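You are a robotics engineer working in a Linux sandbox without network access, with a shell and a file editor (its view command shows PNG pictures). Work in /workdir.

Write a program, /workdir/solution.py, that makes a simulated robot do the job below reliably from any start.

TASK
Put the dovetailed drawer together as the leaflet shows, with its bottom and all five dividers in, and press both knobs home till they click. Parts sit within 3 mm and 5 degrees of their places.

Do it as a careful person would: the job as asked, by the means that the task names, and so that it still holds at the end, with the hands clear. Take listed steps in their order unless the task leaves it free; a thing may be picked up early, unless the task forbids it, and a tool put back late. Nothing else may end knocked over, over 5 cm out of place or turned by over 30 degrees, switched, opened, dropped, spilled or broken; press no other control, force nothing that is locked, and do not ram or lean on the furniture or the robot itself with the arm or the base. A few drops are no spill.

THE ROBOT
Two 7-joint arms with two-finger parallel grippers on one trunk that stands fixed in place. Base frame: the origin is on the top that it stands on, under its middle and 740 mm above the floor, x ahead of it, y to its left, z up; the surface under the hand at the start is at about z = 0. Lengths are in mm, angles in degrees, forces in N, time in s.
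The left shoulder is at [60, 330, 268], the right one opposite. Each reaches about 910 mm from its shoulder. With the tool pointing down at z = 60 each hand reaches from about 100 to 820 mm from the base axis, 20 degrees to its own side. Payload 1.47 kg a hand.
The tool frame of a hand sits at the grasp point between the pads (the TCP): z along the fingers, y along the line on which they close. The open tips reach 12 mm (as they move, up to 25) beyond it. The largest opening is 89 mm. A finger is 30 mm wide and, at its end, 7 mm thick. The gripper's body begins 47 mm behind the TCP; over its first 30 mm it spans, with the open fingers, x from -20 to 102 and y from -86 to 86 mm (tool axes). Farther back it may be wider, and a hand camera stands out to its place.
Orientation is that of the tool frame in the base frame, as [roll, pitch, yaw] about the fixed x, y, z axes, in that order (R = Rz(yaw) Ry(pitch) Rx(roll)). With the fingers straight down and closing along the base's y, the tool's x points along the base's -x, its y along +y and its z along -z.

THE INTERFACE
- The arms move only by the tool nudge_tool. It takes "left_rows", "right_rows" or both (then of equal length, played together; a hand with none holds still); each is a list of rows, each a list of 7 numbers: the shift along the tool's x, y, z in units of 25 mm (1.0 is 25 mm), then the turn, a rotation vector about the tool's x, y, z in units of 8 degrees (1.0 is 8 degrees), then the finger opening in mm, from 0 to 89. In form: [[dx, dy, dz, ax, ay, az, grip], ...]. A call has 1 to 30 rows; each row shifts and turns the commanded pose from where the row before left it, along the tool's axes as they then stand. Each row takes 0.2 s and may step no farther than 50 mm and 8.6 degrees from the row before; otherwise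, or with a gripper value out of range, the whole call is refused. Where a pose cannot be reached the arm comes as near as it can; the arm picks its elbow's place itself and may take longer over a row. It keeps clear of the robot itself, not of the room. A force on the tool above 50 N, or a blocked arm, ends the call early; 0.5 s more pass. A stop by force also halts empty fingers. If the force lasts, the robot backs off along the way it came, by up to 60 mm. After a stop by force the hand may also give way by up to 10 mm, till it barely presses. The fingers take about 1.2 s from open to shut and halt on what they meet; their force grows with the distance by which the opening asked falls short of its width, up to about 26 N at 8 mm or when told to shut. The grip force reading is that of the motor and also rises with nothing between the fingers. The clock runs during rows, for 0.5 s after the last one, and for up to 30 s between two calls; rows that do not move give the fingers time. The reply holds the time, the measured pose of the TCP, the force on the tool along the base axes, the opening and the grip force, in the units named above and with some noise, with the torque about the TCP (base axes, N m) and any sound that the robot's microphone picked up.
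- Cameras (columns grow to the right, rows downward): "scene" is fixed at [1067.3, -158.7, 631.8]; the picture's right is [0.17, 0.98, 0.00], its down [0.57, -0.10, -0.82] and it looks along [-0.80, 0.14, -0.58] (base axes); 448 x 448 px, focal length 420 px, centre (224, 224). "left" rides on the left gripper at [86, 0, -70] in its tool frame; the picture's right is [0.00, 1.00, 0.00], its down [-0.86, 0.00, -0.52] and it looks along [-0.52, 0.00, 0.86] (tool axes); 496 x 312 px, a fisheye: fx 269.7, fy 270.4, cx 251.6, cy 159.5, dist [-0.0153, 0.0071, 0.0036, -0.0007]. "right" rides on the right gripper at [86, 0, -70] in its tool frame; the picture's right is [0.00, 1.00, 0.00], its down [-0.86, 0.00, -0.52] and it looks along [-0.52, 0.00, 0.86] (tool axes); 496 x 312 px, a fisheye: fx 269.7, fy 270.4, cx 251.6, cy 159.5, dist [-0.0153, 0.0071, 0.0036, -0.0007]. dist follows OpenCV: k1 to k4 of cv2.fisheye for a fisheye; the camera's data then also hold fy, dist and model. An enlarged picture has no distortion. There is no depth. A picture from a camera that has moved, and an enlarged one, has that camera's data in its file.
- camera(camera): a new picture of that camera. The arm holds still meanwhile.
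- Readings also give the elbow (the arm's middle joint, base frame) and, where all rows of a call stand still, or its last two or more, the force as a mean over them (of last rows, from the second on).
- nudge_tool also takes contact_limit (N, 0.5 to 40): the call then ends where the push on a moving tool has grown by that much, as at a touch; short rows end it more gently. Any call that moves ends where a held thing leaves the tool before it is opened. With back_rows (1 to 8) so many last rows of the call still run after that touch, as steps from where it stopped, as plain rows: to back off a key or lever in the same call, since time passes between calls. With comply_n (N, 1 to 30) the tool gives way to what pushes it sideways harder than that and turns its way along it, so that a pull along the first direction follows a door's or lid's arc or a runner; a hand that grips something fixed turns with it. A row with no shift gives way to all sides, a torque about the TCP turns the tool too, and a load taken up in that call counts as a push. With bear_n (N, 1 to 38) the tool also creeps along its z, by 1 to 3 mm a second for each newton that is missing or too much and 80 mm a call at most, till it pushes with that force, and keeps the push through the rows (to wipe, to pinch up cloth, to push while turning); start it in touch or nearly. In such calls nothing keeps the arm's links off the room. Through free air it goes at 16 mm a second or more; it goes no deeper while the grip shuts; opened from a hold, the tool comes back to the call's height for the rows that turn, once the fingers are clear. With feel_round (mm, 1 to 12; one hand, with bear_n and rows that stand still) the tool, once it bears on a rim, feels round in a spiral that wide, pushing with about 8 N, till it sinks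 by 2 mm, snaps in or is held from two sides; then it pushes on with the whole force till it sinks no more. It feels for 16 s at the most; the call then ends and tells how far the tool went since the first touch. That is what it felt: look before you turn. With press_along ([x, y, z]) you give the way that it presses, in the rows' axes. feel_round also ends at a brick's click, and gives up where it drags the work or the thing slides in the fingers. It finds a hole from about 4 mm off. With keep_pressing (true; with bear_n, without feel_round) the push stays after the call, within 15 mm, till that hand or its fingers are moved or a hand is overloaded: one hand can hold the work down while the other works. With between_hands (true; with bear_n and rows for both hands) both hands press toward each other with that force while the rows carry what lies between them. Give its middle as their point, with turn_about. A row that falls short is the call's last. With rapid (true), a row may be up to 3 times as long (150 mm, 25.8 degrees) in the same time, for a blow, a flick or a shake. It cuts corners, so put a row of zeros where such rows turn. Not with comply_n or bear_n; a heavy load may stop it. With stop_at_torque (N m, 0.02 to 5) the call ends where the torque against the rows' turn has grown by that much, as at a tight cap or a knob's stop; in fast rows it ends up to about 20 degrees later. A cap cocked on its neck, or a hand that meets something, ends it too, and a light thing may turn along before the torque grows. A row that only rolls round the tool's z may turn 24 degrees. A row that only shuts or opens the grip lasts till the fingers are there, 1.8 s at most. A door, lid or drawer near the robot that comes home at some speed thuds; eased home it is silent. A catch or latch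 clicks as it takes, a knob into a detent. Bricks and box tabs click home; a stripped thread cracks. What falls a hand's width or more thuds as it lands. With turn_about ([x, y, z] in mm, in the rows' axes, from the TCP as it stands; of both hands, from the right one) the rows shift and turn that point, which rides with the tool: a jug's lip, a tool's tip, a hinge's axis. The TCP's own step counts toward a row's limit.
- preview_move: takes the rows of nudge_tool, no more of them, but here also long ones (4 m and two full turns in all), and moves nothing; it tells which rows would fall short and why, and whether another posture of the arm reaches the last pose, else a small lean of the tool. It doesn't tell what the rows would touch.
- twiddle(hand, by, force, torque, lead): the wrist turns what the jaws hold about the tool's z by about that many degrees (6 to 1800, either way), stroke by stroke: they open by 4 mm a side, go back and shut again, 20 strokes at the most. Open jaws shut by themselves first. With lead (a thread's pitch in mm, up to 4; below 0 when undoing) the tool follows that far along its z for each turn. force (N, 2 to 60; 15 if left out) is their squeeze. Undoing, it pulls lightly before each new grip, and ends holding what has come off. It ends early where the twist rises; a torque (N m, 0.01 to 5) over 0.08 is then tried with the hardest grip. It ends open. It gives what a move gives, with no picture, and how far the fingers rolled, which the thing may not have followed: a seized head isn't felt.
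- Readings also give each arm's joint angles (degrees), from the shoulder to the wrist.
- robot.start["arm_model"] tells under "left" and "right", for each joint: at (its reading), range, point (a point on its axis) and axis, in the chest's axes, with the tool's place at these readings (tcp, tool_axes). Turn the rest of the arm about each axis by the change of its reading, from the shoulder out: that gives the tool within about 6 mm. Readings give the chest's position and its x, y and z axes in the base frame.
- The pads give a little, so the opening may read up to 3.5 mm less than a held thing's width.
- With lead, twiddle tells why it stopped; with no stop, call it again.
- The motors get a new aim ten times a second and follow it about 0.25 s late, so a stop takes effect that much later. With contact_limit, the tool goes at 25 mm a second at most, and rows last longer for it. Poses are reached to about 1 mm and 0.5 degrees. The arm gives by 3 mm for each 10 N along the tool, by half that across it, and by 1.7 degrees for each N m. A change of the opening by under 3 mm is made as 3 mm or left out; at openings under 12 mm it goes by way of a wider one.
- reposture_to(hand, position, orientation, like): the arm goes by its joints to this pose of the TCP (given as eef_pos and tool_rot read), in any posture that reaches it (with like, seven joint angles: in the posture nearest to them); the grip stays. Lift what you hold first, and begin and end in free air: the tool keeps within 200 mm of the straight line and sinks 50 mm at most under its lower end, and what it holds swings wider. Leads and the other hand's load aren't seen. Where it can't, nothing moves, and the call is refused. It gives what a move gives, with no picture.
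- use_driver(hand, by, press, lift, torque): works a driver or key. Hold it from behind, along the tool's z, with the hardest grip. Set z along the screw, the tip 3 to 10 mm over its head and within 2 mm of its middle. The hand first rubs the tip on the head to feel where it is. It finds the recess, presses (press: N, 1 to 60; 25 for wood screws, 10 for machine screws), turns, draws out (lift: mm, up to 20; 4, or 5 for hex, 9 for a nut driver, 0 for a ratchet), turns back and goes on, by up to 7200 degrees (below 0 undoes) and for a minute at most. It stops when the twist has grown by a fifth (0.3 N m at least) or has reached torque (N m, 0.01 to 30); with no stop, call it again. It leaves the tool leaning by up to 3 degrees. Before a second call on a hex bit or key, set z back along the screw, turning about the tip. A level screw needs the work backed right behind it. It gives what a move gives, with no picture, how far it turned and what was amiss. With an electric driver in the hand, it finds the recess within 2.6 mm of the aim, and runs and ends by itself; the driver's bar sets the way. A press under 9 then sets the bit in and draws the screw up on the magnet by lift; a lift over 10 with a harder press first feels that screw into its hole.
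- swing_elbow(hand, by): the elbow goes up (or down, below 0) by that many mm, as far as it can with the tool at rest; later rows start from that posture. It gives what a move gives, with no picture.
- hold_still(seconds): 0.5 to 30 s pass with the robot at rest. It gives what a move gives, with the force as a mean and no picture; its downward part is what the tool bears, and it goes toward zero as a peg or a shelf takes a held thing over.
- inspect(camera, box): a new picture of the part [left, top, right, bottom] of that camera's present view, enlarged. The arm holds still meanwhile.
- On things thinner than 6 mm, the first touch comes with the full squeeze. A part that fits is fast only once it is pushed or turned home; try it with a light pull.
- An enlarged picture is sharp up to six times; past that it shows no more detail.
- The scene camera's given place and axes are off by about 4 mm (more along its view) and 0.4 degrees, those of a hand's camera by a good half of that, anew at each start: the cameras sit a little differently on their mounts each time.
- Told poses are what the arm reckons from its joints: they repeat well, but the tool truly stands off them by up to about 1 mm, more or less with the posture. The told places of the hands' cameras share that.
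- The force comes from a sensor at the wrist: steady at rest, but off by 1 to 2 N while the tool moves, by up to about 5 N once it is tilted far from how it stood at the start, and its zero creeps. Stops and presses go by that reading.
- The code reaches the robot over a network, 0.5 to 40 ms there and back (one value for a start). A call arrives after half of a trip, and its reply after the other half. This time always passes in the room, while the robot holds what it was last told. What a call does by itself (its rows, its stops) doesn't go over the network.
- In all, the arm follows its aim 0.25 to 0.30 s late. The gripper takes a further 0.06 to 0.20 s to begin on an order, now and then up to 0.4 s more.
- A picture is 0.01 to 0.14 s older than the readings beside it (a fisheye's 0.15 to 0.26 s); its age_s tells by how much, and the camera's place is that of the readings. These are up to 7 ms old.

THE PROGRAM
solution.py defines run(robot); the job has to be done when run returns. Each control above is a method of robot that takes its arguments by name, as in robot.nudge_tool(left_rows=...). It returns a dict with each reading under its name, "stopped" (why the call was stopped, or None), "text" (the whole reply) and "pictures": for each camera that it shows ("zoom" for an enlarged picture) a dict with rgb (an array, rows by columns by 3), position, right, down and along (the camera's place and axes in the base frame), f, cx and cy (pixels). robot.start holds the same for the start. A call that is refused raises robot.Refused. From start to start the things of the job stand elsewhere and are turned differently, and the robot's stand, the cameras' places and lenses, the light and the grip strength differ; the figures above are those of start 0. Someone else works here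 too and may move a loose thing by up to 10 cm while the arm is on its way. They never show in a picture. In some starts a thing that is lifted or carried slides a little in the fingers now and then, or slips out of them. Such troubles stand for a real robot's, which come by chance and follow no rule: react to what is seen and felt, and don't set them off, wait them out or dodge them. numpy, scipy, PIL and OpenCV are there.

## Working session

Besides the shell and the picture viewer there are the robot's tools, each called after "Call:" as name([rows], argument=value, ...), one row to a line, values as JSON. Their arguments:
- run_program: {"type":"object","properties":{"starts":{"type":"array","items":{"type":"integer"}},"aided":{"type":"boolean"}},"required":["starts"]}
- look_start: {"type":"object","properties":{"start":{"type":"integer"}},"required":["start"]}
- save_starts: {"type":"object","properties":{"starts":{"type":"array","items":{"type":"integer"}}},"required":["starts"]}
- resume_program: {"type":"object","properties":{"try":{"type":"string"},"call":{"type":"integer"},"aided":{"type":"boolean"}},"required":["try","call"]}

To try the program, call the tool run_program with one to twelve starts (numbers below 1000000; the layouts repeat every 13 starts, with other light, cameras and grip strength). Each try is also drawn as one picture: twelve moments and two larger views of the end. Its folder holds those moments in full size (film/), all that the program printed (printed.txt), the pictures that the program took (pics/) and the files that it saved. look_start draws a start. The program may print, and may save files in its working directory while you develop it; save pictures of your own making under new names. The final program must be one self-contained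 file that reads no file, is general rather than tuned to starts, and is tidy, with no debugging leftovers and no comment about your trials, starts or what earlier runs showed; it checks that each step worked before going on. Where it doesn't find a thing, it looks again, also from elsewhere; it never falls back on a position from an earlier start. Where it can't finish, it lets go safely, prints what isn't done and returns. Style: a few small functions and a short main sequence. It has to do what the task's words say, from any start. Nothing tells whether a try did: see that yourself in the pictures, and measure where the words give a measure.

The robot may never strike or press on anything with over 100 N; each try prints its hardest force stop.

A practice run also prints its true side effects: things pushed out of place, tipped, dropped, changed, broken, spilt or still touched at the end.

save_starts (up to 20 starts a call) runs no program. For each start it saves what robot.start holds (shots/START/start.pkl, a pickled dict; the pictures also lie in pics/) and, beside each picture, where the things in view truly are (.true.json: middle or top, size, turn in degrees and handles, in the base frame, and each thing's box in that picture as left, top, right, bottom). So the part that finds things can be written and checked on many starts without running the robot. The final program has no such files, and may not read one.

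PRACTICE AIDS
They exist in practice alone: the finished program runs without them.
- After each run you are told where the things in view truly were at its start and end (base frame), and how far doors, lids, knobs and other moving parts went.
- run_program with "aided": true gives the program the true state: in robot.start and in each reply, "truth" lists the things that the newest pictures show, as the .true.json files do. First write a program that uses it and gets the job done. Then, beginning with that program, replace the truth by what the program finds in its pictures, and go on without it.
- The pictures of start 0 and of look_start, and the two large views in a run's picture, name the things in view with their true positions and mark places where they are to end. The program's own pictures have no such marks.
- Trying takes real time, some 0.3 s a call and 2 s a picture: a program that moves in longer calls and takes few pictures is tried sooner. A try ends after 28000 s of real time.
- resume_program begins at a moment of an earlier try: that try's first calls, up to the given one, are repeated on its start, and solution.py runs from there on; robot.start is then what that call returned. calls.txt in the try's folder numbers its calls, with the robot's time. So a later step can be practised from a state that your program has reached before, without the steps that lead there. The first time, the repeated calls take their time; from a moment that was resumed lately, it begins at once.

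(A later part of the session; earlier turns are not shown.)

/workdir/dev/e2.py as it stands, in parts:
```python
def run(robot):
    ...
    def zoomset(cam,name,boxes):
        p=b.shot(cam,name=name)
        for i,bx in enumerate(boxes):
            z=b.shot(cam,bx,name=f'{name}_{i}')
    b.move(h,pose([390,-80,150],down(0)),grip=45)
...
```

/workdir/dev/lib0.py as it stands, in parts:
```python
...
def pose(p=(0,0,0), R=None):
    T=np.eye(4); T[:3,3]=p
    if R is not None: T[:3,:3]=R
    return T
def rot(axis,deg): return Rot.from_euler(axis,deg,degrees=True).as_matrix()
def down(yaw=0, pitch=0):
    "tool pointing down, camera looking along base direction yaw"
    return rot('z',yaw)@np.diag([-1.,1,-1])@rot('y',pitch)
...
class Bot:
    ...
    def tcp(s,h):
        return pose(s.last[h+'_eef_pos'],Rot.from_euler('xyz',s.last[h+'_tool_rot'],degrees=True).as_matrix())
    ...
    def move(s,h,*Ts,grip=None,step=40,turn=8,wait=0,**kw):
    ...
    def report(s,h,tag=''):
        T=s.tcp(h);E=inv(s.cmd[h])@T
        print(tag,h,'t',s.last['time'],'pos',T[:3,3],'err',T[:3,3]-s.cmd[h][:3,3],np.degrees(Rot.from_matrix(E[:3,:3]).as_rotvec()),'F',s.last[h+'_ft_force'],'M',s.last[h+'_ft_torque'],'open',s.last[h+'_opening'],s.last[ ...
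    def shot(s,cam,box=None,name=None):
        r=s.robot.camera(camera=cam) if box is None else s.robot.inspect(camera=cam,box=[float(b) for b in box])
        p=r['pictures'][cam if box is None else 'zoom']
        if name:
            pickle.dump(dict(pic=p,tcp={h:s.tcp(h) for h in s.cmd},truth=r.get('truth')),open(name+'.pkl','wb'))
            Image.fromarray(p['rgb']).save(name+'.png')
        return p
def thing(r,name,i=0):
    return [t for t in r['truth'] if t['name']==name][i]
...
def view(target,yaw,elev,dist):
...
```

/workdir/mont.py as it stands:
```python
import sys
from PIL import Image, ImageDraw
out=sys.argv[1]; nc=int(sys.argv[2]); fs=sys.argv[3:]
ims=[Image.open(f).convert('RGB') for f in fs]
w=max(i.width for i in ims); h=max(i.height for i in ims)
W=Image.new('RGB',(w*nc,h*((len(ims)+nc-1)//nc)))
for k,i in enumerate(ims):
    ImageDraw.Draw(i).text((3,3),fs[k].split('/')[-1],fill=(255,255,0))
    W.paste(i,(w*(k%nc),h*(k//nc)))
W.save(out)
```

```bash
cd /workdir/runs/007_start9; cut -c1-200 printed.txt | head -50; python3 ../../mont.py ../../pics/m.png 3 top.png top1.png tilt.png lift.png lift0.png
```

```text
gripped right t 8.3 pos [178.6 -53.8  60. ] err [-0.4 -0.8  0. ] [-0.  0. -0.] F [-0.2, 0.0, 1.4] M [-0.23, -0.05, -0.01] open 18.0 27.7 q [75.4, -12.8, -9.5, 162.8, -4.2, 30.0, -43.3]
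gripped right t 23.1 pos [ 314.2 -213.6   66. ] err [ 0.2 -0.6  0. ] [ 0.1  0.2 -0. ] F [-0.1, -0.1, -0.2] M [0.0, 0.0, 0.0] open 13.9 27.8 q [82.9, -37.5, -67.1, 162.8, -50.5, 46.7, -131.2]
z=118 right t 30.1 pos [226.   -2.3 117.8] err [-1.  -0.3 -0.2] [ 0.1 -0.1 -0.2] F [0.3, 0.1, -0.5] M [-0.01, 0.04, 0.0] open 13.9 28.1 q [104.1, -12.5, -41.2, 147.0, -12.2, 43.2, -107.7]
z=66 right t 33.3 pos [226.4  -2.2  65.8] err [-0.6 -0.2 -0.2] [ 0.1 -0.  -0.2] F [0.4, 0.0, 0.2] M [-0.02, 0.12, 0.01] open 13.9 28.0 q [105.7, -2.1, -43.0, 149.6, -2.8, 32.1, -115.0]
STOP stopped in row 3 (right hand): the force on the tool changed by as much as was asked; the commanded pose now lies on the row's line, as far along as the tool got
rn about the tool's z of: [290.0, -60.0]
chest position: [0.0, 0.0, 267.9]
chest axes: [[1.0, 0.0, 0.0], [0.0, 1.0, 0.0], [0.0, 0.0, 1.0]]
stopped in row 3 (right hand): the force on the tool changed by as much as was asked; the commanded pose now lies on the row's line, as far along as the tool got
left drawer side [('oak d', [150.0, -101.0, 31.0], -90.0, 90), ('left ', [227.0, -2.0, 31.0], -90.0, 0), ('right', [368.0, -271.0, 31.0], -85.0, 0)]
gripped right t 43.8 pos [ 367.4 -271.6   65.5] err [-0.6 -0.6 -0.5] [-0.1 -0.   0.2] F [0.5, 0.2, 0.1] M [-0.03, 0.08, 0.01] open 13.9 27.9 q [80.4, -36.0, -76.3, 156.5, -51.5, 46.6, -136.7]
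z=118 right t 48.9 pos [ 226.2 -198.4  117.5] err [-0.8 -0.4 -0.5] [-0.2  0.1  0.2] F [0.3, 0.2, -0.6] M [-0.03, 0.04, 0.0] open 13.9 27.7 q [68.4, -57.0, -35.9, 172.9, -33.4, 62.7, -116.1]
z=66 right t 52.1 pos [ 226.1 -198.4   65.6] err [-0.9 -0.4 -0.4] [-0.2  0.1  0.2] F [0.3, 0.3, -0.7] M [-0.04, 0.04, 0.0] open 13.9 27.9 q [67.3, -44.7, -42.5, 177.1, -40.4, 46.7, -115.3]
STOP stopped in row 3 (right hand): the force on the tool changed by as much as was asked; the commanded pose now lies on the row's line, as far along as the tool got
rn about the tool's z of: [330.0, -80.0]
chest position: [0.0, 0.0, 267.9]
chest axes: [[1.0, 0.0, 0.0], [0.0, 1.0, 0.0], [0.0, 0.0, 1.0]]
stopped in row 3 (right hand): the force on the tool changed by as much as was asked; the commanded pose now lies on the row's line, as far along as the tool got
right drawer side [('oak d', [150.0, -100.0, 31.0], -90.0, 90), ('left ', [227.0, -2.0, 31.0], -90.0, 0), ('right', [227.0, -198.0, 31.0], -90.0, 0)]
gripped right t 65.3 pos [ 149.6 -100.4   55.9] err [-0.4 -0.4 -0.1] [-0.2 -0.2 -0. ] F [0.2, 0.2, 0.1] M [-0.03, 0.02, 0.01] open 18.0 28.1 q [68.1, -24.0, 1.0, 173.1, 0.3, 31.0, -21.3]
tilt 5 right t 66.7 pos [ 145.2 -100.2   56.4] err [ 0.11 -0.2  -0.17] [ 0.3  -0.21  0.08] F [-0.4, 0.0, 0.6] M [-0.04, 0.15, -0.03] open 18.0 28.4 q [66.8, -25.7, 6.8, 174.6, -3.1, 29.8, -14.2]
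 [('oak d', [147.0, -100.0, 32.0], -90.0, 94), ('left ', [224.0, -2.0, 36.0], -90.0, 3), ('right', [224.0, -198.0, 36.0], -90.0, 3)]
tilt 15 right t 68.5 pos [ 134.8 -100.7   56.2] err [-0.4  -0.7  -0.22] [ 0.3  -0.12  0.07] F [0.3, -1.8, 3.0] M [-0.19, 0.07, -0.07] open 18.0 27.7 q [64.1, -28.2, 21.1, 176.4, -10.0, 28.9, 1.9]
 [('oak d', [141.0, -100.0, 32.0], -90.0, 104), ('left ', [217.0, -2.0, 49.0], -90.0, 13), ('right', [217.0, -198.0, 49.0], -90.0, 13)]
tilt 30 right t 70.4 pos [ 120.3 -100.3   53. ] err [-0.49 -0.3   0.  ] [ 0.    0.1  -0.17] F [0.6, 1.0, 0.0] M [0.0, 0.02, 0.01] open 18.0 27.4 q [60.5, -26.3, 41.4, 174.7, -24.1, 32.4, 29.1]
 [('oak d', [133.0, -100.0, 31.0], -90.0, 120), ('left ', [201.0, -2.0, 68.0], -90.0, 28), ('right', [202.0, -197.0, 68.0], -90.0, 28)]
tilt 45 right t 72.6 pos [ 107.7 -100.8   45.8] err [-0.07 -0.8  -0.16] [-0.3   0.14  0.  ] F [1.2, -0.5, 3.4] M [0.01, -0.16, 0.03] open 18.0 28.6 q [49.6, -13.1, 64.5, 166.9, -43.0, 46.6, 59.3]
 [('oak d', [125.0, -100.0, 28.0], -90.0, 135), ('left ', [182.0, -3.0, 81.0], -90.0, 44), ('right', [182.0, -198.0, 81.0], -90.0, 44)]
tilt 60 right t 73.6 pos [ 105.8 -100.6   44.1] err [ 8.8  -0.6   8.31] [12.    0.06  0.08] F [1.4, -1.9, 3.6] M [0.1, -0.15, 0.01] open 18.0 28.0 q [45.2, -7.4, 70.0, 164.7, -48.1, 52.1, 65.7]
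 [('oak d', [124.0, -100.0, 28.0], -90.0, 138), ('left ', [178.0, -2.0, 83.0], -90.0, 46), ('right', [178.0, -198.0, 83.0], -90.0, 46)]
lifted right t 78.0 pos [ 113.4 -100.    82.4] err [16.4   0.    6.61] [12.6   0.06  0.08] F [0.3, -0.1, -3.2] M [0.03, 0.11, -0.01] open 18.0 27.8 q [61.5, -24.2, 55.8, 168.1, -31.4, 50.2, 46.8]
 [('oak d', [132.0, -99.0, 66.0], -90.0, 137), ('left ', [186.0, -2.0, 121.0], -90.0, 46), ('right', [186.0, -197.0, 121.0], -90.0, 46)]
tilt 45 right t 81.8 pos [ 124.6 -100.5   80.5] err [16.83 -0.5   4.54] [12.4   0.13 -0.16] F [0.3, -0.2, -3.0] M [0.03, 0.14, 0.0] open 18.0 27.4 q [68.6, -32.1, 35.2, 173.9, -22.3, 40.6, 26.5]
 [('oak d', [138.0, -100.0, 60.0], -90.0, 122), ('left ', [204.0, -2.0, 99.0], -90.0, 31), ('right', [205.0, -197.0, 99.0], -90.0, 31)]
tilt 30 right t 85.6 pos [ 138.7 -100.4   84.9] err [17.91 -0.4   1.9 ] [12.3  -0.14 -0.17] F [0.2, 0.1, -3.1] M [-0.02, 0.12, -0.01] open 18.0 28.0 q [70.9, -35.2, 15.1, 175.1, -14.5, 38.2, 4.7]
 [('oak d', [146.0, -100.0, 61.0], -90.0, 107), ('left ', [221.0, -2.0, 81.0], -90.0, 16), ('right', [221.0, -198.0, 83.0], -90.0, 16)]
tilt 15 right t 89.2 pos [ 153.4 -100.2   85.2] err [18.2  -0.2  -1.22] [12.3  -0.05 -0.31] F [-0.3, 0.0, -2.9] M [0.0, 0.05, 0.0] open 18.0 27.5 q [71.9, -31.9, -3.1, 172.1, -6.6, 39.1, -16.0]
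 [('oak d', [155.0, -100.0, 60.0], -90.0, 92), ('left ', [231.0, -1.0, 61.0], -90.0, 1), ('right', [232.0, -197.0, 61.0], -90.0, 1)]
tilt 0 right t 92.7 pos [168.3 -99.9  82.5] err [18.3  0.1 -3.5] [11.3   0.18 -0.22] F [-0.8, 0.3, 2.1] M [-0.01, -0.52, 0.03] open 18.0 28.1 q [74.4, -24.4, -18.0, 165.8, 3.4, 43.4, -34.5]
 [('oak d', [164.0, -99.0, 58.0], -90.0, 80), ('left ', [239.0, -1.0, 42.0], -90.0, 8), ('right', [240.0, -197.0, 42.0], -90.0, 9)]
```

View /workdir/pics/m.png

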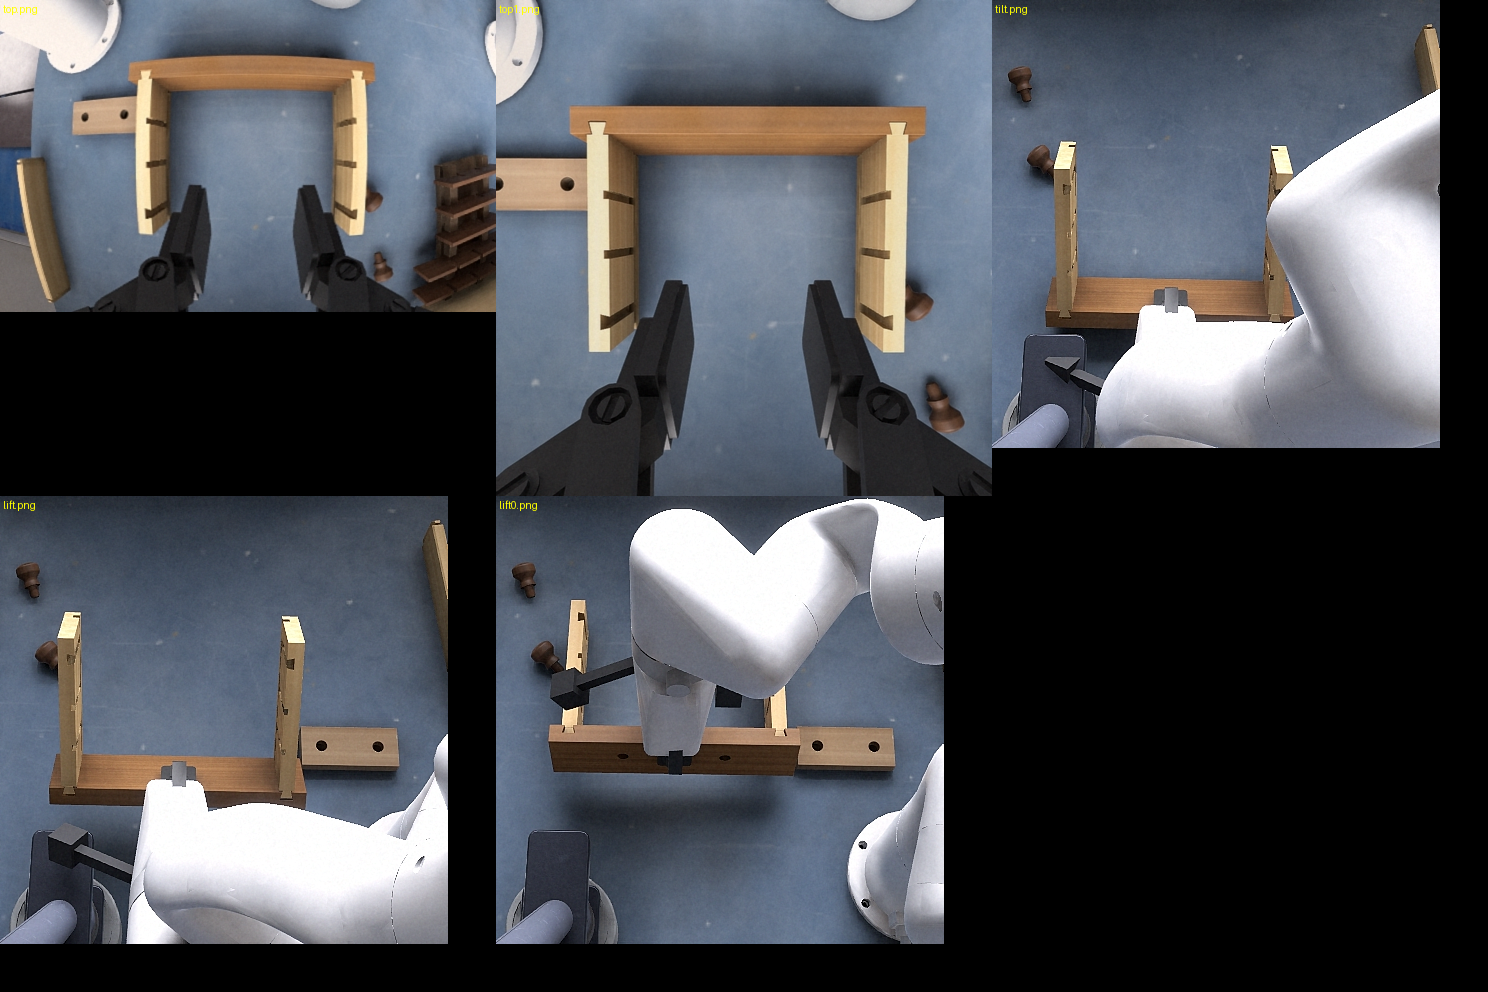

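```bash
cd /workdir; cat > dev/kin0.py <<'EOF'
import numpy as np, pickle, re, glob
from scipy.spatial.transform import Rotation as Rot
np.set_printoptions(precision=2, suppress=True, linewidth=160)
d=pickle.load(open('shots/9/start.pkl','rb'))
def fk(m,q):
    T=np.eye(4); pts=[]
    for p,a,q0,qi in zip(m['point'],m['axis'],m['at'],q):
        a=np.array(a)/np.linalg.norm(a); R=Rot.from_rotvec(a*np.radians(qi-q0)).as_matrix()
        pts.append((T[:3,:3]@p+T[:3,3]+[0,0,268],T[:3,:3]@a))
        S=np.eye(4);S[:3,:3]=R;S[:3,3]=p-R@p
        T=T@S
    E=np.eye(4);E[:3,:3]=np.array(m['tool_axes']).T;E[:3,3]=m['tcp']
    T=T@E;T[2,3]+=268
    return T,pts
for h in('left','right'):
    for s in (0,9):
        d=pickle.load(open(f'shots/{s}/start.pkl','rb'))
        T,pts=fk(d['arm_model'][h],np.zeros(7)); print(h,T)
        for p in pts: print(*p)
m=d['arm_model']['right']
for l in open('runs/007_start9/printed.txt'):
    g=re.search(r'pos \[(.*?)\].*q (\[.*\])',l)
    if g:
        p=np.array(g.group(1).split(),float);q=eval(g.group(2))
        print(fk(m,q)[0][:3,3]-p)
for s in range(13):
    d=pickle.load(open(f'shots/{s}/start.pkl','rb'))
    print(s,d['left_eef_pos'],d['right_eef_pos'],d['left_tool_rot'],d['right_tool_rot'],d['chest position'],d['pictures']['scene']['position'],d['pictures']['left']['f'])
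EOF
python3 dev/kin0.py
cat > dev/e6.py <<'EOF'
def run(robot):
    b=Bot(robot); r=robot.start
    def zoomset(cam,name,boxes):
        b.report(cam,name)
        p=b.shot(cam,name=name)
        for i,bx in enumerate(boxes):
            z=b.shot(cam,bx,name=f'{name}_{i}')
    def pick(h,c,yaw,z,g=20,zz=260):
        b.move(h,pose([c[0],c[1],zz],down(yaw)),grip=g)
        b.move(h,pose([c[0],c[1],z],down(yaw)),wait=2)
        b.move(h,grip=0,wait=6); b.report(h,'gripped')
        b.move(h,pose([c[0],c[1],zz],down(yaw)))
    def put(h,c,yaw,z,g=20,zz=260):
        b.move(h,pose([c[0],c[1],zz],down(yaw)))
        b.move(h,pose([c[0],c[1],z+30],down(yaw)),wait=2)
        b.move(h,pose([c[0],c[1],z],down(yaw)),step=4,contact_limit=5); b.report(h,'put')
        b.move(h,grip=g,wait=6)
        b.move(h,pose([c[0],c[1],zz],down(yaw)))
    h='left'
    b.move('right',pose([330,-250,300],down(0)))
    b.move(h,view([330,197,50],10,88,280)); zoomset(h,'rack',[[130,30,370,270],[180,30,320,170]])
    b.move(h,view([340,197,40],-60,60,330)); zoomset(h,'rack2',[[130,30,370,270]])
    b.move(h,view([275,30,10],-7,88,190)); zoomset(h,'knob',[[210,120,290,200]])
    b.move(h,view([275,30,10],-7,45,190)); zoomset(h,'knob2',[[210,120,290,200]])
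    b.move(h,pose([300,100,260],down(0)))
    b.move('right',view([314,-213,25],192-360+10,50,260)) if False else None
    sc=r['pictures']['scene']
    def px(P):
        d=P-sc['position']; z=d@sc['along']
        return np.array([sc['cx']+sc['f']*(d@sc['right'])/z, sc['cy']+sc['f']*(d@sc['down'])/z])
    def show(name,L,zc):
        P=np.array([300,60,270.])
        ray=sc['position']-P; ray/=np.linalg.norm(ray)
        z=np.array([0,-1.,0]); z-=ray*(z@ray); z/=np.linalg.norm(z)
        y=-ray if name=='x' else ray
        R=np.array([np.cross(y,z),y,z]).T
        if R[0,0]>0: R=R@rot('z',180)
        b.move(h,pose([300,150,290],down(0)))
        b.move(h,pose(P-z*zc,R),wait=2); b.report(h,'show')
        T=b.tcp(h); P=(T@[0,0,zc,1])[:3]
        for i,(x,zz) in enumerate([(-L/2+25,0),(0,0),(L/2-25,0)] if name!='bottom' else [(-70,50),(70,50),(-70,-50)]):
            c=px(P+T[:3,0]*x+T[:3,2]*zz)
            b.shot('scene',[c[0]-40,c[1]-40,c[0]+40,c[1]+40],name=f'{name}_{i}')
        b.move(h,pose([300,150,290],down(0)))
    for name,nm,i,z,L,zc in (('short','short divider',0,64,117,32),('long','long divider',0,64,188,32),('bottom','plywood drawer bottom',0,160,193,76)):
        t=thing(r,nm,i); c=np.array(t['centre'])
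        if name=='bottom': c[:2]+=3.7*np.array([np.cos(np.radians(10)),np.sin(np.radians(10))])
        a=(h,c,t['yaw'],z); pick(*a); zoomset(h,name+'held',[]); show(name,L,zc)
        if name!='bottom': put(*a)
    b.move(h,pose([300,150,290],down(0)))
    b.move('right',pose([330,-213,200],down(0)))
    t=thing(r,'right drawer side')
    pick('right',t['centre'],t['yaw']+90,70,g=36,zz=200)
    b.move(h,pose([300,250,290],down(0)))
    h='right'
    b.move(h,pose([300,-100,270],down(0)))
    b.move(h,pose([300,-100,270],down(-90)))
    b.move(h,pose([300,-100,270],rot('y',-45)@down(-90)),wait=2);b.report(h)
    T=b.tcp(h)
    for i,x in enumerate((-60,0,60)):
        c=px((T@[x,0,40,1])[:3]); b.shot('scene',[c[0]-40,c[1]-40,c[0]+40,c[1]+40],name=f'sidein_{i}')
EOF
cat dev/lib0.py dev/e6.py > solution.py
```

```text
left [[  -1.      0.      0.    -40.9 ]
 [  -0.     -1.      0.    329.97]
 [   0.      0.      1.   1150.36]
 [   0.      0.      0.      1.  ]]
[ 60. 330. 268.] [ 0.  0. -1.]
[ 60. 330. 268.] [0. 1. 0.]
[ 59.99 330.02 561.02] [-0. -0. -1.]
[112.54 330.04 561.05] [-0.  1. -0.]
[ 35.09 330.03 903.54] [ 0. -0. -1.]
[ 35.09 330.03 903.54] [-0.  1.  0.]
[ -40.94  329.96 1000.56] [-0. -0. -1.]
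left [[  -1.     -0.      0.    -40.97]
 [   0.     -1.     -0.    330.06]
 [   0.     -0.      1.   1150.2 ]
 [   0.      0.      0.      1.  ]]
[ 60. 330. 268.] [ 0.  0. -1.]
[ 60. 330. 268.] [0. 1. 0.]
[ 59.95 329.94 560.99] [ 0.  0. -1.]
[112.49 330.01 560.99] [ 0.  1. -0.]
[ 35.   329.97 903.45] [-0.  0. -1.]
[ 35.   329.97 903.45] [-0.  1.  0.]
[ -41.01  330.   1000.4 ] [-0.  0. -1.]
right [[  -1.     -0.      0.    -40.93]
 [   0.     -1.      0.   -330.  ]
 [   0.      0.      1.   1150.42]
 [   0.      0.      0.      1.  ]]
[  60. -330.  268.] [0. 0. 1.]
[  60. -330.  268.] [0. 1. 0.]
[  60.03 -329.98  561.07] [ 0. -0.  1.]
[ 112.53 -329.95  561.03] [0. 1. 0.]
[  35.01 -329.96  903.52] [0. 0. 1.]
[  35.01 -329.96  903.52] [ 0.  1. -0.]
[ -40.95 -329.99 1000.62] [0. 0. 1.]
right [[  -1.     -0.      0.    -40.81]
 [   0.     -1.      0.   -329.99]
 [   0.      0.      1.   1150.36]
 [   0.      0.      0.      1.  ]]
[  60. -330.  268.] [0. 0. 1.]
[  60. -330.  268.] [-0.  1.  0.]
[  59.97 -329.99  561.03] [0. 0. 1.]
[ 112.51 -329.97  561.06] [-0.  1. -0.]
[  35.05 -329.92  903.57] [0. 0. 1.]
[  35.05 -329.92  903.57] [ 0.  1. -0.]
[ -40.89 -329.94 1000.56] [0. 0. 1.]
[-0.23 -0.46 -0.1 ]
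[0.14 0.14 0.07]
[-0.48 -0.41 -0.34]
[ 0.23 -0.86 -0.11]
[-0.41  0.12 -0.03]
[ 0.32 -0.26  0.28]
[0.15 0.01 0.14]
[-0.15  0.17  0.13]
[-0.09 -0.25 -0.02]
[0.04 0.22 0.32]
[ 0.31 -0.63 -0.24]
[-0.27  0.05  0.07]
[-0.47  0.15  0.19]
[-0.   -0.17  0.  ]
[-0.09 -0.13  0.04]
[-0.2  -0.11  0.24]
[-0.15 -0.21 -0.05]
[-0.03  0.24  0.24]
0 [364.0, 143.9, 333.6] [379.1, -96.7, 359.4] [180.0, -0.1, 179.9] [-179.8, -0.1, 179.9] [-0.0, 0.1, 268.0] [1067.3 -158.7  631.8] 269.7
1 [382.8, 82.8, 337.0] [389.8, -249.0, 285.8] [180.0, 0.0, -180.0] [-180.0, 0.0, -179.9] [0.0, -0.2, 268.2] [  10.5   -0.2 1002.9] 269.7
2 [353.8, 167.5, 342.3] [412.1, -211.1, 283.1] [180.0, 0.0, 180.0] [-180.0, 0.0, 180.0] [0.0, -0.1, 268.0] [-135.7 -441.9  883.4] 269.7
3 [428.6, 176.2, 278.6] [366.6, -138.3, 315.9] [180.0, 0.0, -179.9] [180.0, 0.0, -180.0] [-0.0, -0.1, 267.9] [ -73.3  151.2 1058.8] 269.7
4 [372.8, 120.1, 346.4] [347.7, -180.1, 369.7] [-179.9, 0.0, 180.0] [-180.0, 0.0, -180.0] [0.2, 0.1, 267.9] [ -95.8   28.9 1030.7] 269.7
5 [376.7, 106.5, 364.8] [383.2, -259.8, 335.5] [180.0, 0.0, -180.0] [180.0, 0.0, 180.0] [-0.2, 0.2, 268.1] [-201.   405.7  844. ] 269.7
6 [383.2, 80.9, 307.2] [411.6, -210.2, 316.1] [-180.0, 0.1, -180.0] [-180.0, 0.0, -179.9] [-0.1, 0.0, 268.0] [ 13.7 668.1 661. ] 269.7
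7 [362.8, 146.4, 345.2] [370.5, -125.2, 360.9] [-180.0, -0.1, 180.0] [-180.0, 0.0, -179.9] [-0.1, -0.1, 268.0] [ -65.1 -108.1 1039.7] 269.7
8 [380.3, 432.7, 359.5] [549.6, -329.5, 215.8] [-180.0, 0.0, -180.0] [-179.9, 0.1, -179.9] [0.1, -0.2, 268.0] [1052.2  264.8  870.7] 269.7
9 [448.0, 116.9, 274.9] [433.3, -163.3, 285.1] [180.0, 0.0, -179.9] [-180.0, 0.0, -180.0] [0.0, 0.0, 267.9] [-140.4  -88.4 1010.6] 269.7
10 [384.6, 74.3, 369.9] [373.6, -273.1, 310.8] [180.0, 0.0, -179.9] [-180.0, 0.1, -179.9] [-0.3, -0.1, 268.1] [  87.2   35.8 1083.9] 269.7
11 [384.5, 77.3, 290.3] [383.2, -258.5, 357.0] [-179.9, 0.1, -179.9] [179.8, 0.0, -179.9] [-0.2, 0.1, 268.0] [-173.  -414.9  845.3] 269.7
12 [437.3, 148.6, 261.9] [357.4, -158.8, 365.7] [179.9, 0.1, 179.8] [180.0, 0.0, -179.9] [-0.0, 0.1, 268.1] [ -12.6   73.5 1085.6] 269.7
```

Call:
run_program(starts=[9], aided=true)

```text
start 9: the program ran to its end; ended at 100 s after 71 calls; force stops 0; side effects: dr side right is still touched; picture: runs/008_start9/film.png
truly, at the start (base frame, mm): oak drawer front middle [179.0, -53.0, 31.0], turned -67.0 degrees; left drawer side middle [314.0, -213.0, 31.0], turned -78.0 degrees; right drawer side middle [368.0, -271.0, 31.0], turned -85.0 degrees; drawer back middle [330.0, -378.0, 25.0], turned 6.0 degrees; plywood drawer bottom middle [426.0, 214.0, 84.0], turned -80.0 degrees; long divider middle [358.0, 202.0, 32.0], turned -80.0 degrees; long divider middle [393.0, 208.0, 32.0], turned -80.0 degrees; short divider middle [252.0, 183.0, 32.0], turned -80.0 degrees; short divider middle [287.0, 189.0, 32.0], turned -80.0 degrees; short divider middle [322.0, 196.0, 32.0], turned -80.0 degrees; walnut knob middle [275.0, 30.0, 10.0], turned -97.0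 degrees; walnut knob middle [365.0, 60.0, 10.0], turned -161.0 degrees; dovetailed drawer leaflet middle [581.0, -94.0, 133.0], turned -88.0 degrees; divider rack middle [340.0, 199.0, 13.0], turned -80.0 degrees; cup hinge middle [395.0, 397.0, 38.0], turned -99.0 degrees; knob block middle [185.0, -270.0, 8.0], turned -90.0 degrees
truly, at the end (base frame, mm): oak drawer front middle [179.0, -53.0, 31.0], turned -67.0 degrees; left drawer side middle [314.0, -213.0, 31.0], turned -78.0 degrees; right drawer side middle [327.0, -100.0, 242.0], turned 180.0 degrees; drawer back middle [330.0, -378.0, 25.0], turned 6.0 degrees; plywood drawer bottom middle [426.0, 214.0, 84.0], turned -80.0 degrees; long divider middle [358.0, 202.0, 32.0], turned -80.0 degrees; long divider middle [393.0, 208.0, 32.0], turned -80.0 degrees; short divider middle [252.0, 183.0, 32.0], turned -80.0 degrees; short divider middle [287.0, 189.0, 32.0], turned -80.0 degrees; short divider middle [322.0, 196.0, 32.0], turned -80.0 degrees; walnut knob middle [275.0, 30.0, 10.0], turned -97.0 degrees; walnut knob middle [365.0, 60.0, 10.0], turned -161.0 degrees; dovetailed drawer leaflet middle [581.0, -94.0, 133.0], turned -88.0 degrees; knob block middle [185.0, -270.0, 8.0], turned -90.0 degrees; divider rack middle [340.0, 199.0, 13.0], turned -80.0 degrees; cup hinge middle [315.0, 397.0, 38.0], turned -78.0 degrees
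en 4.8 26.2 q [104.9, -92.4, -78.4, 166.3, -79.5, 95.2, -168.6]
shortheld left t 21.2 pos [251.8 183.  259.9] err [-0.2  0.  -0.1] [-0.2  0.1  0.1] F [0.3, 0.5, 0.0] M [-0.08, 0.05, -0.01] open 4.8 26.9 q [117.6, -82.8, -41.5, 145.1, -44.2, 109.0, -166.2]
show left t 27.3 pos [297.   91.2 274.9] err [-0.22 -0.34  0.23] [-0.08 -0.13  0.24] F [0.8, 0.3, -0.1] M [0.0, 0.02, -0.13] open 4.8 26.8 q [70.4, -108.3, -100.8, 174.3, -62.9, 32.4, -159.4]
STOP stopped in row 8 (left hand): the force on the tool changed by as much as was asked; the commanded pose now lies on the row's line, as far along as the tool got
put left t 37.8 pos [252.2 183.3  64. ] err [0. 0. 0.] [ 0. -0.  0.] F [0.0, 0.6, 0.9] M [-0.06, 0.0, 0.0] open 4.8 25.9 q [104.6, -92.2, -78.4, 166.3, -79.4, 94.8, -169.0]
gripped left t 46.2 pos [356.6 200.2 123.5] err [-1.4 -1.8 59.5] [ 0.3  0.2 -0.5] F [0.2, 0.6, 0.2] M [-0.09, 0.03, 0.0] open 0.0 22.6 q [122.0, -115.8, -63.2, 146.0, -83.0, 126.1, -175.3]
longheld left t 48.0 pos [356.9 199.3 319.8] err [-1.1 -2.7 59.8] [ 0.3  0.1 -0.5] F [0.2, 0.4, 0.3] M [-0.07, 0.03, 0.0] open 0.0 23.1 q [135.5, -88.7, -40.1, 121.3, -56.7, 129.9, -169.6]
show left t 54.0 pos [297.3  88.8 333.9] err [ 0.08 -2.74 59.23] [-0.48 -0.38 -0.31] F [0.2, 0.4, -0.1] M [-0.04, 0.01, -0.05] open 0.0 22.3 q [81.1, -115.7, -83.5, 170.4, -65.0, 37.6, -141.7]
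put left t 64.2 pos [356.7 200.6 123.3] err [-1.3 -1.4 59.3] [ 0.1  0.3 -0.5] F [0.1, 0.5, 0.6] M [-0.08, 0.01, 0.0] open 0.0 22.5 q [122.0, -115.5, -63.3, 146.1, -83.0, 126.0, -175.3]
gripped left t 72.3 pos [427.7 212.8 241.3] err [-1.94 -1.84 81.3 ] [ 0.2  0.3 -0.5] F [0.5, 0.3, 0.4] M [-0.05, 0.07, 0.0] open 0.0 22.5 q [154.3, -115.8, -30.4, 121.5, -85.2, 153.1, -175.5]
bottomheld left t 73.4 pos [427.5 211.5 341.9] err [-2.14 -3.14 81.9 ] [ 0.2  0.3 -0.5] F [0.0, 0.4, -0.1] M [-0.05, 0.01, -0.01] open 0.0 22.8 q [153.3, -95.4, -30.2, 106.1, -73.2, 148.9, -173.7]
show left t 79.5 pos [292.3 131.  362.8] err [-1.11 -3.9  81.71] [-0.83 -0.31 -0.2 ] F [0.1, 0.5, 0.1] M [-0.01, 0.01, -0.04] open 0.0 22.6 q [73.0, -115.7, -71.4, 170.1, -43.5, 43.0, -149.8]
gripped right t 90.5 pos [ 368.2 -272.    69.4] err [ 0.2 -1.  -0.6] [ 0.1  0.2 -0.2] F [0.1, 0.1, 0.2] M [0.02, 0.01, 0.0] open 13.9 28.3 q [75.7, -29.5, -70.8, 157.0, -43.5, 42.7, -142.7]
 right t 99.8 pos [ 300.  -100.4  269.7] err [ 0.  -0.4 -0.3] [ 0.1  -0.07 -0.07] F [0.3, 0.0, -0.6] M [0.02, 0.04, -0.02] open 13.9 27.5 q [51.3, -48.6, 12.3, 161.1, -39.5, 50.1, -7.2]
```

```bash
cd /workdir/runs/008_start9; python3 ../../mont.py ../../pics/m.png 4 rack_0.png rack_1.png rack2_0.png knob_0.png knob2_0.png short_0.png short_2.png shortheld.png sidein_0.png sidein_1.png sidein_2.png
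```

```text
(no output)
```

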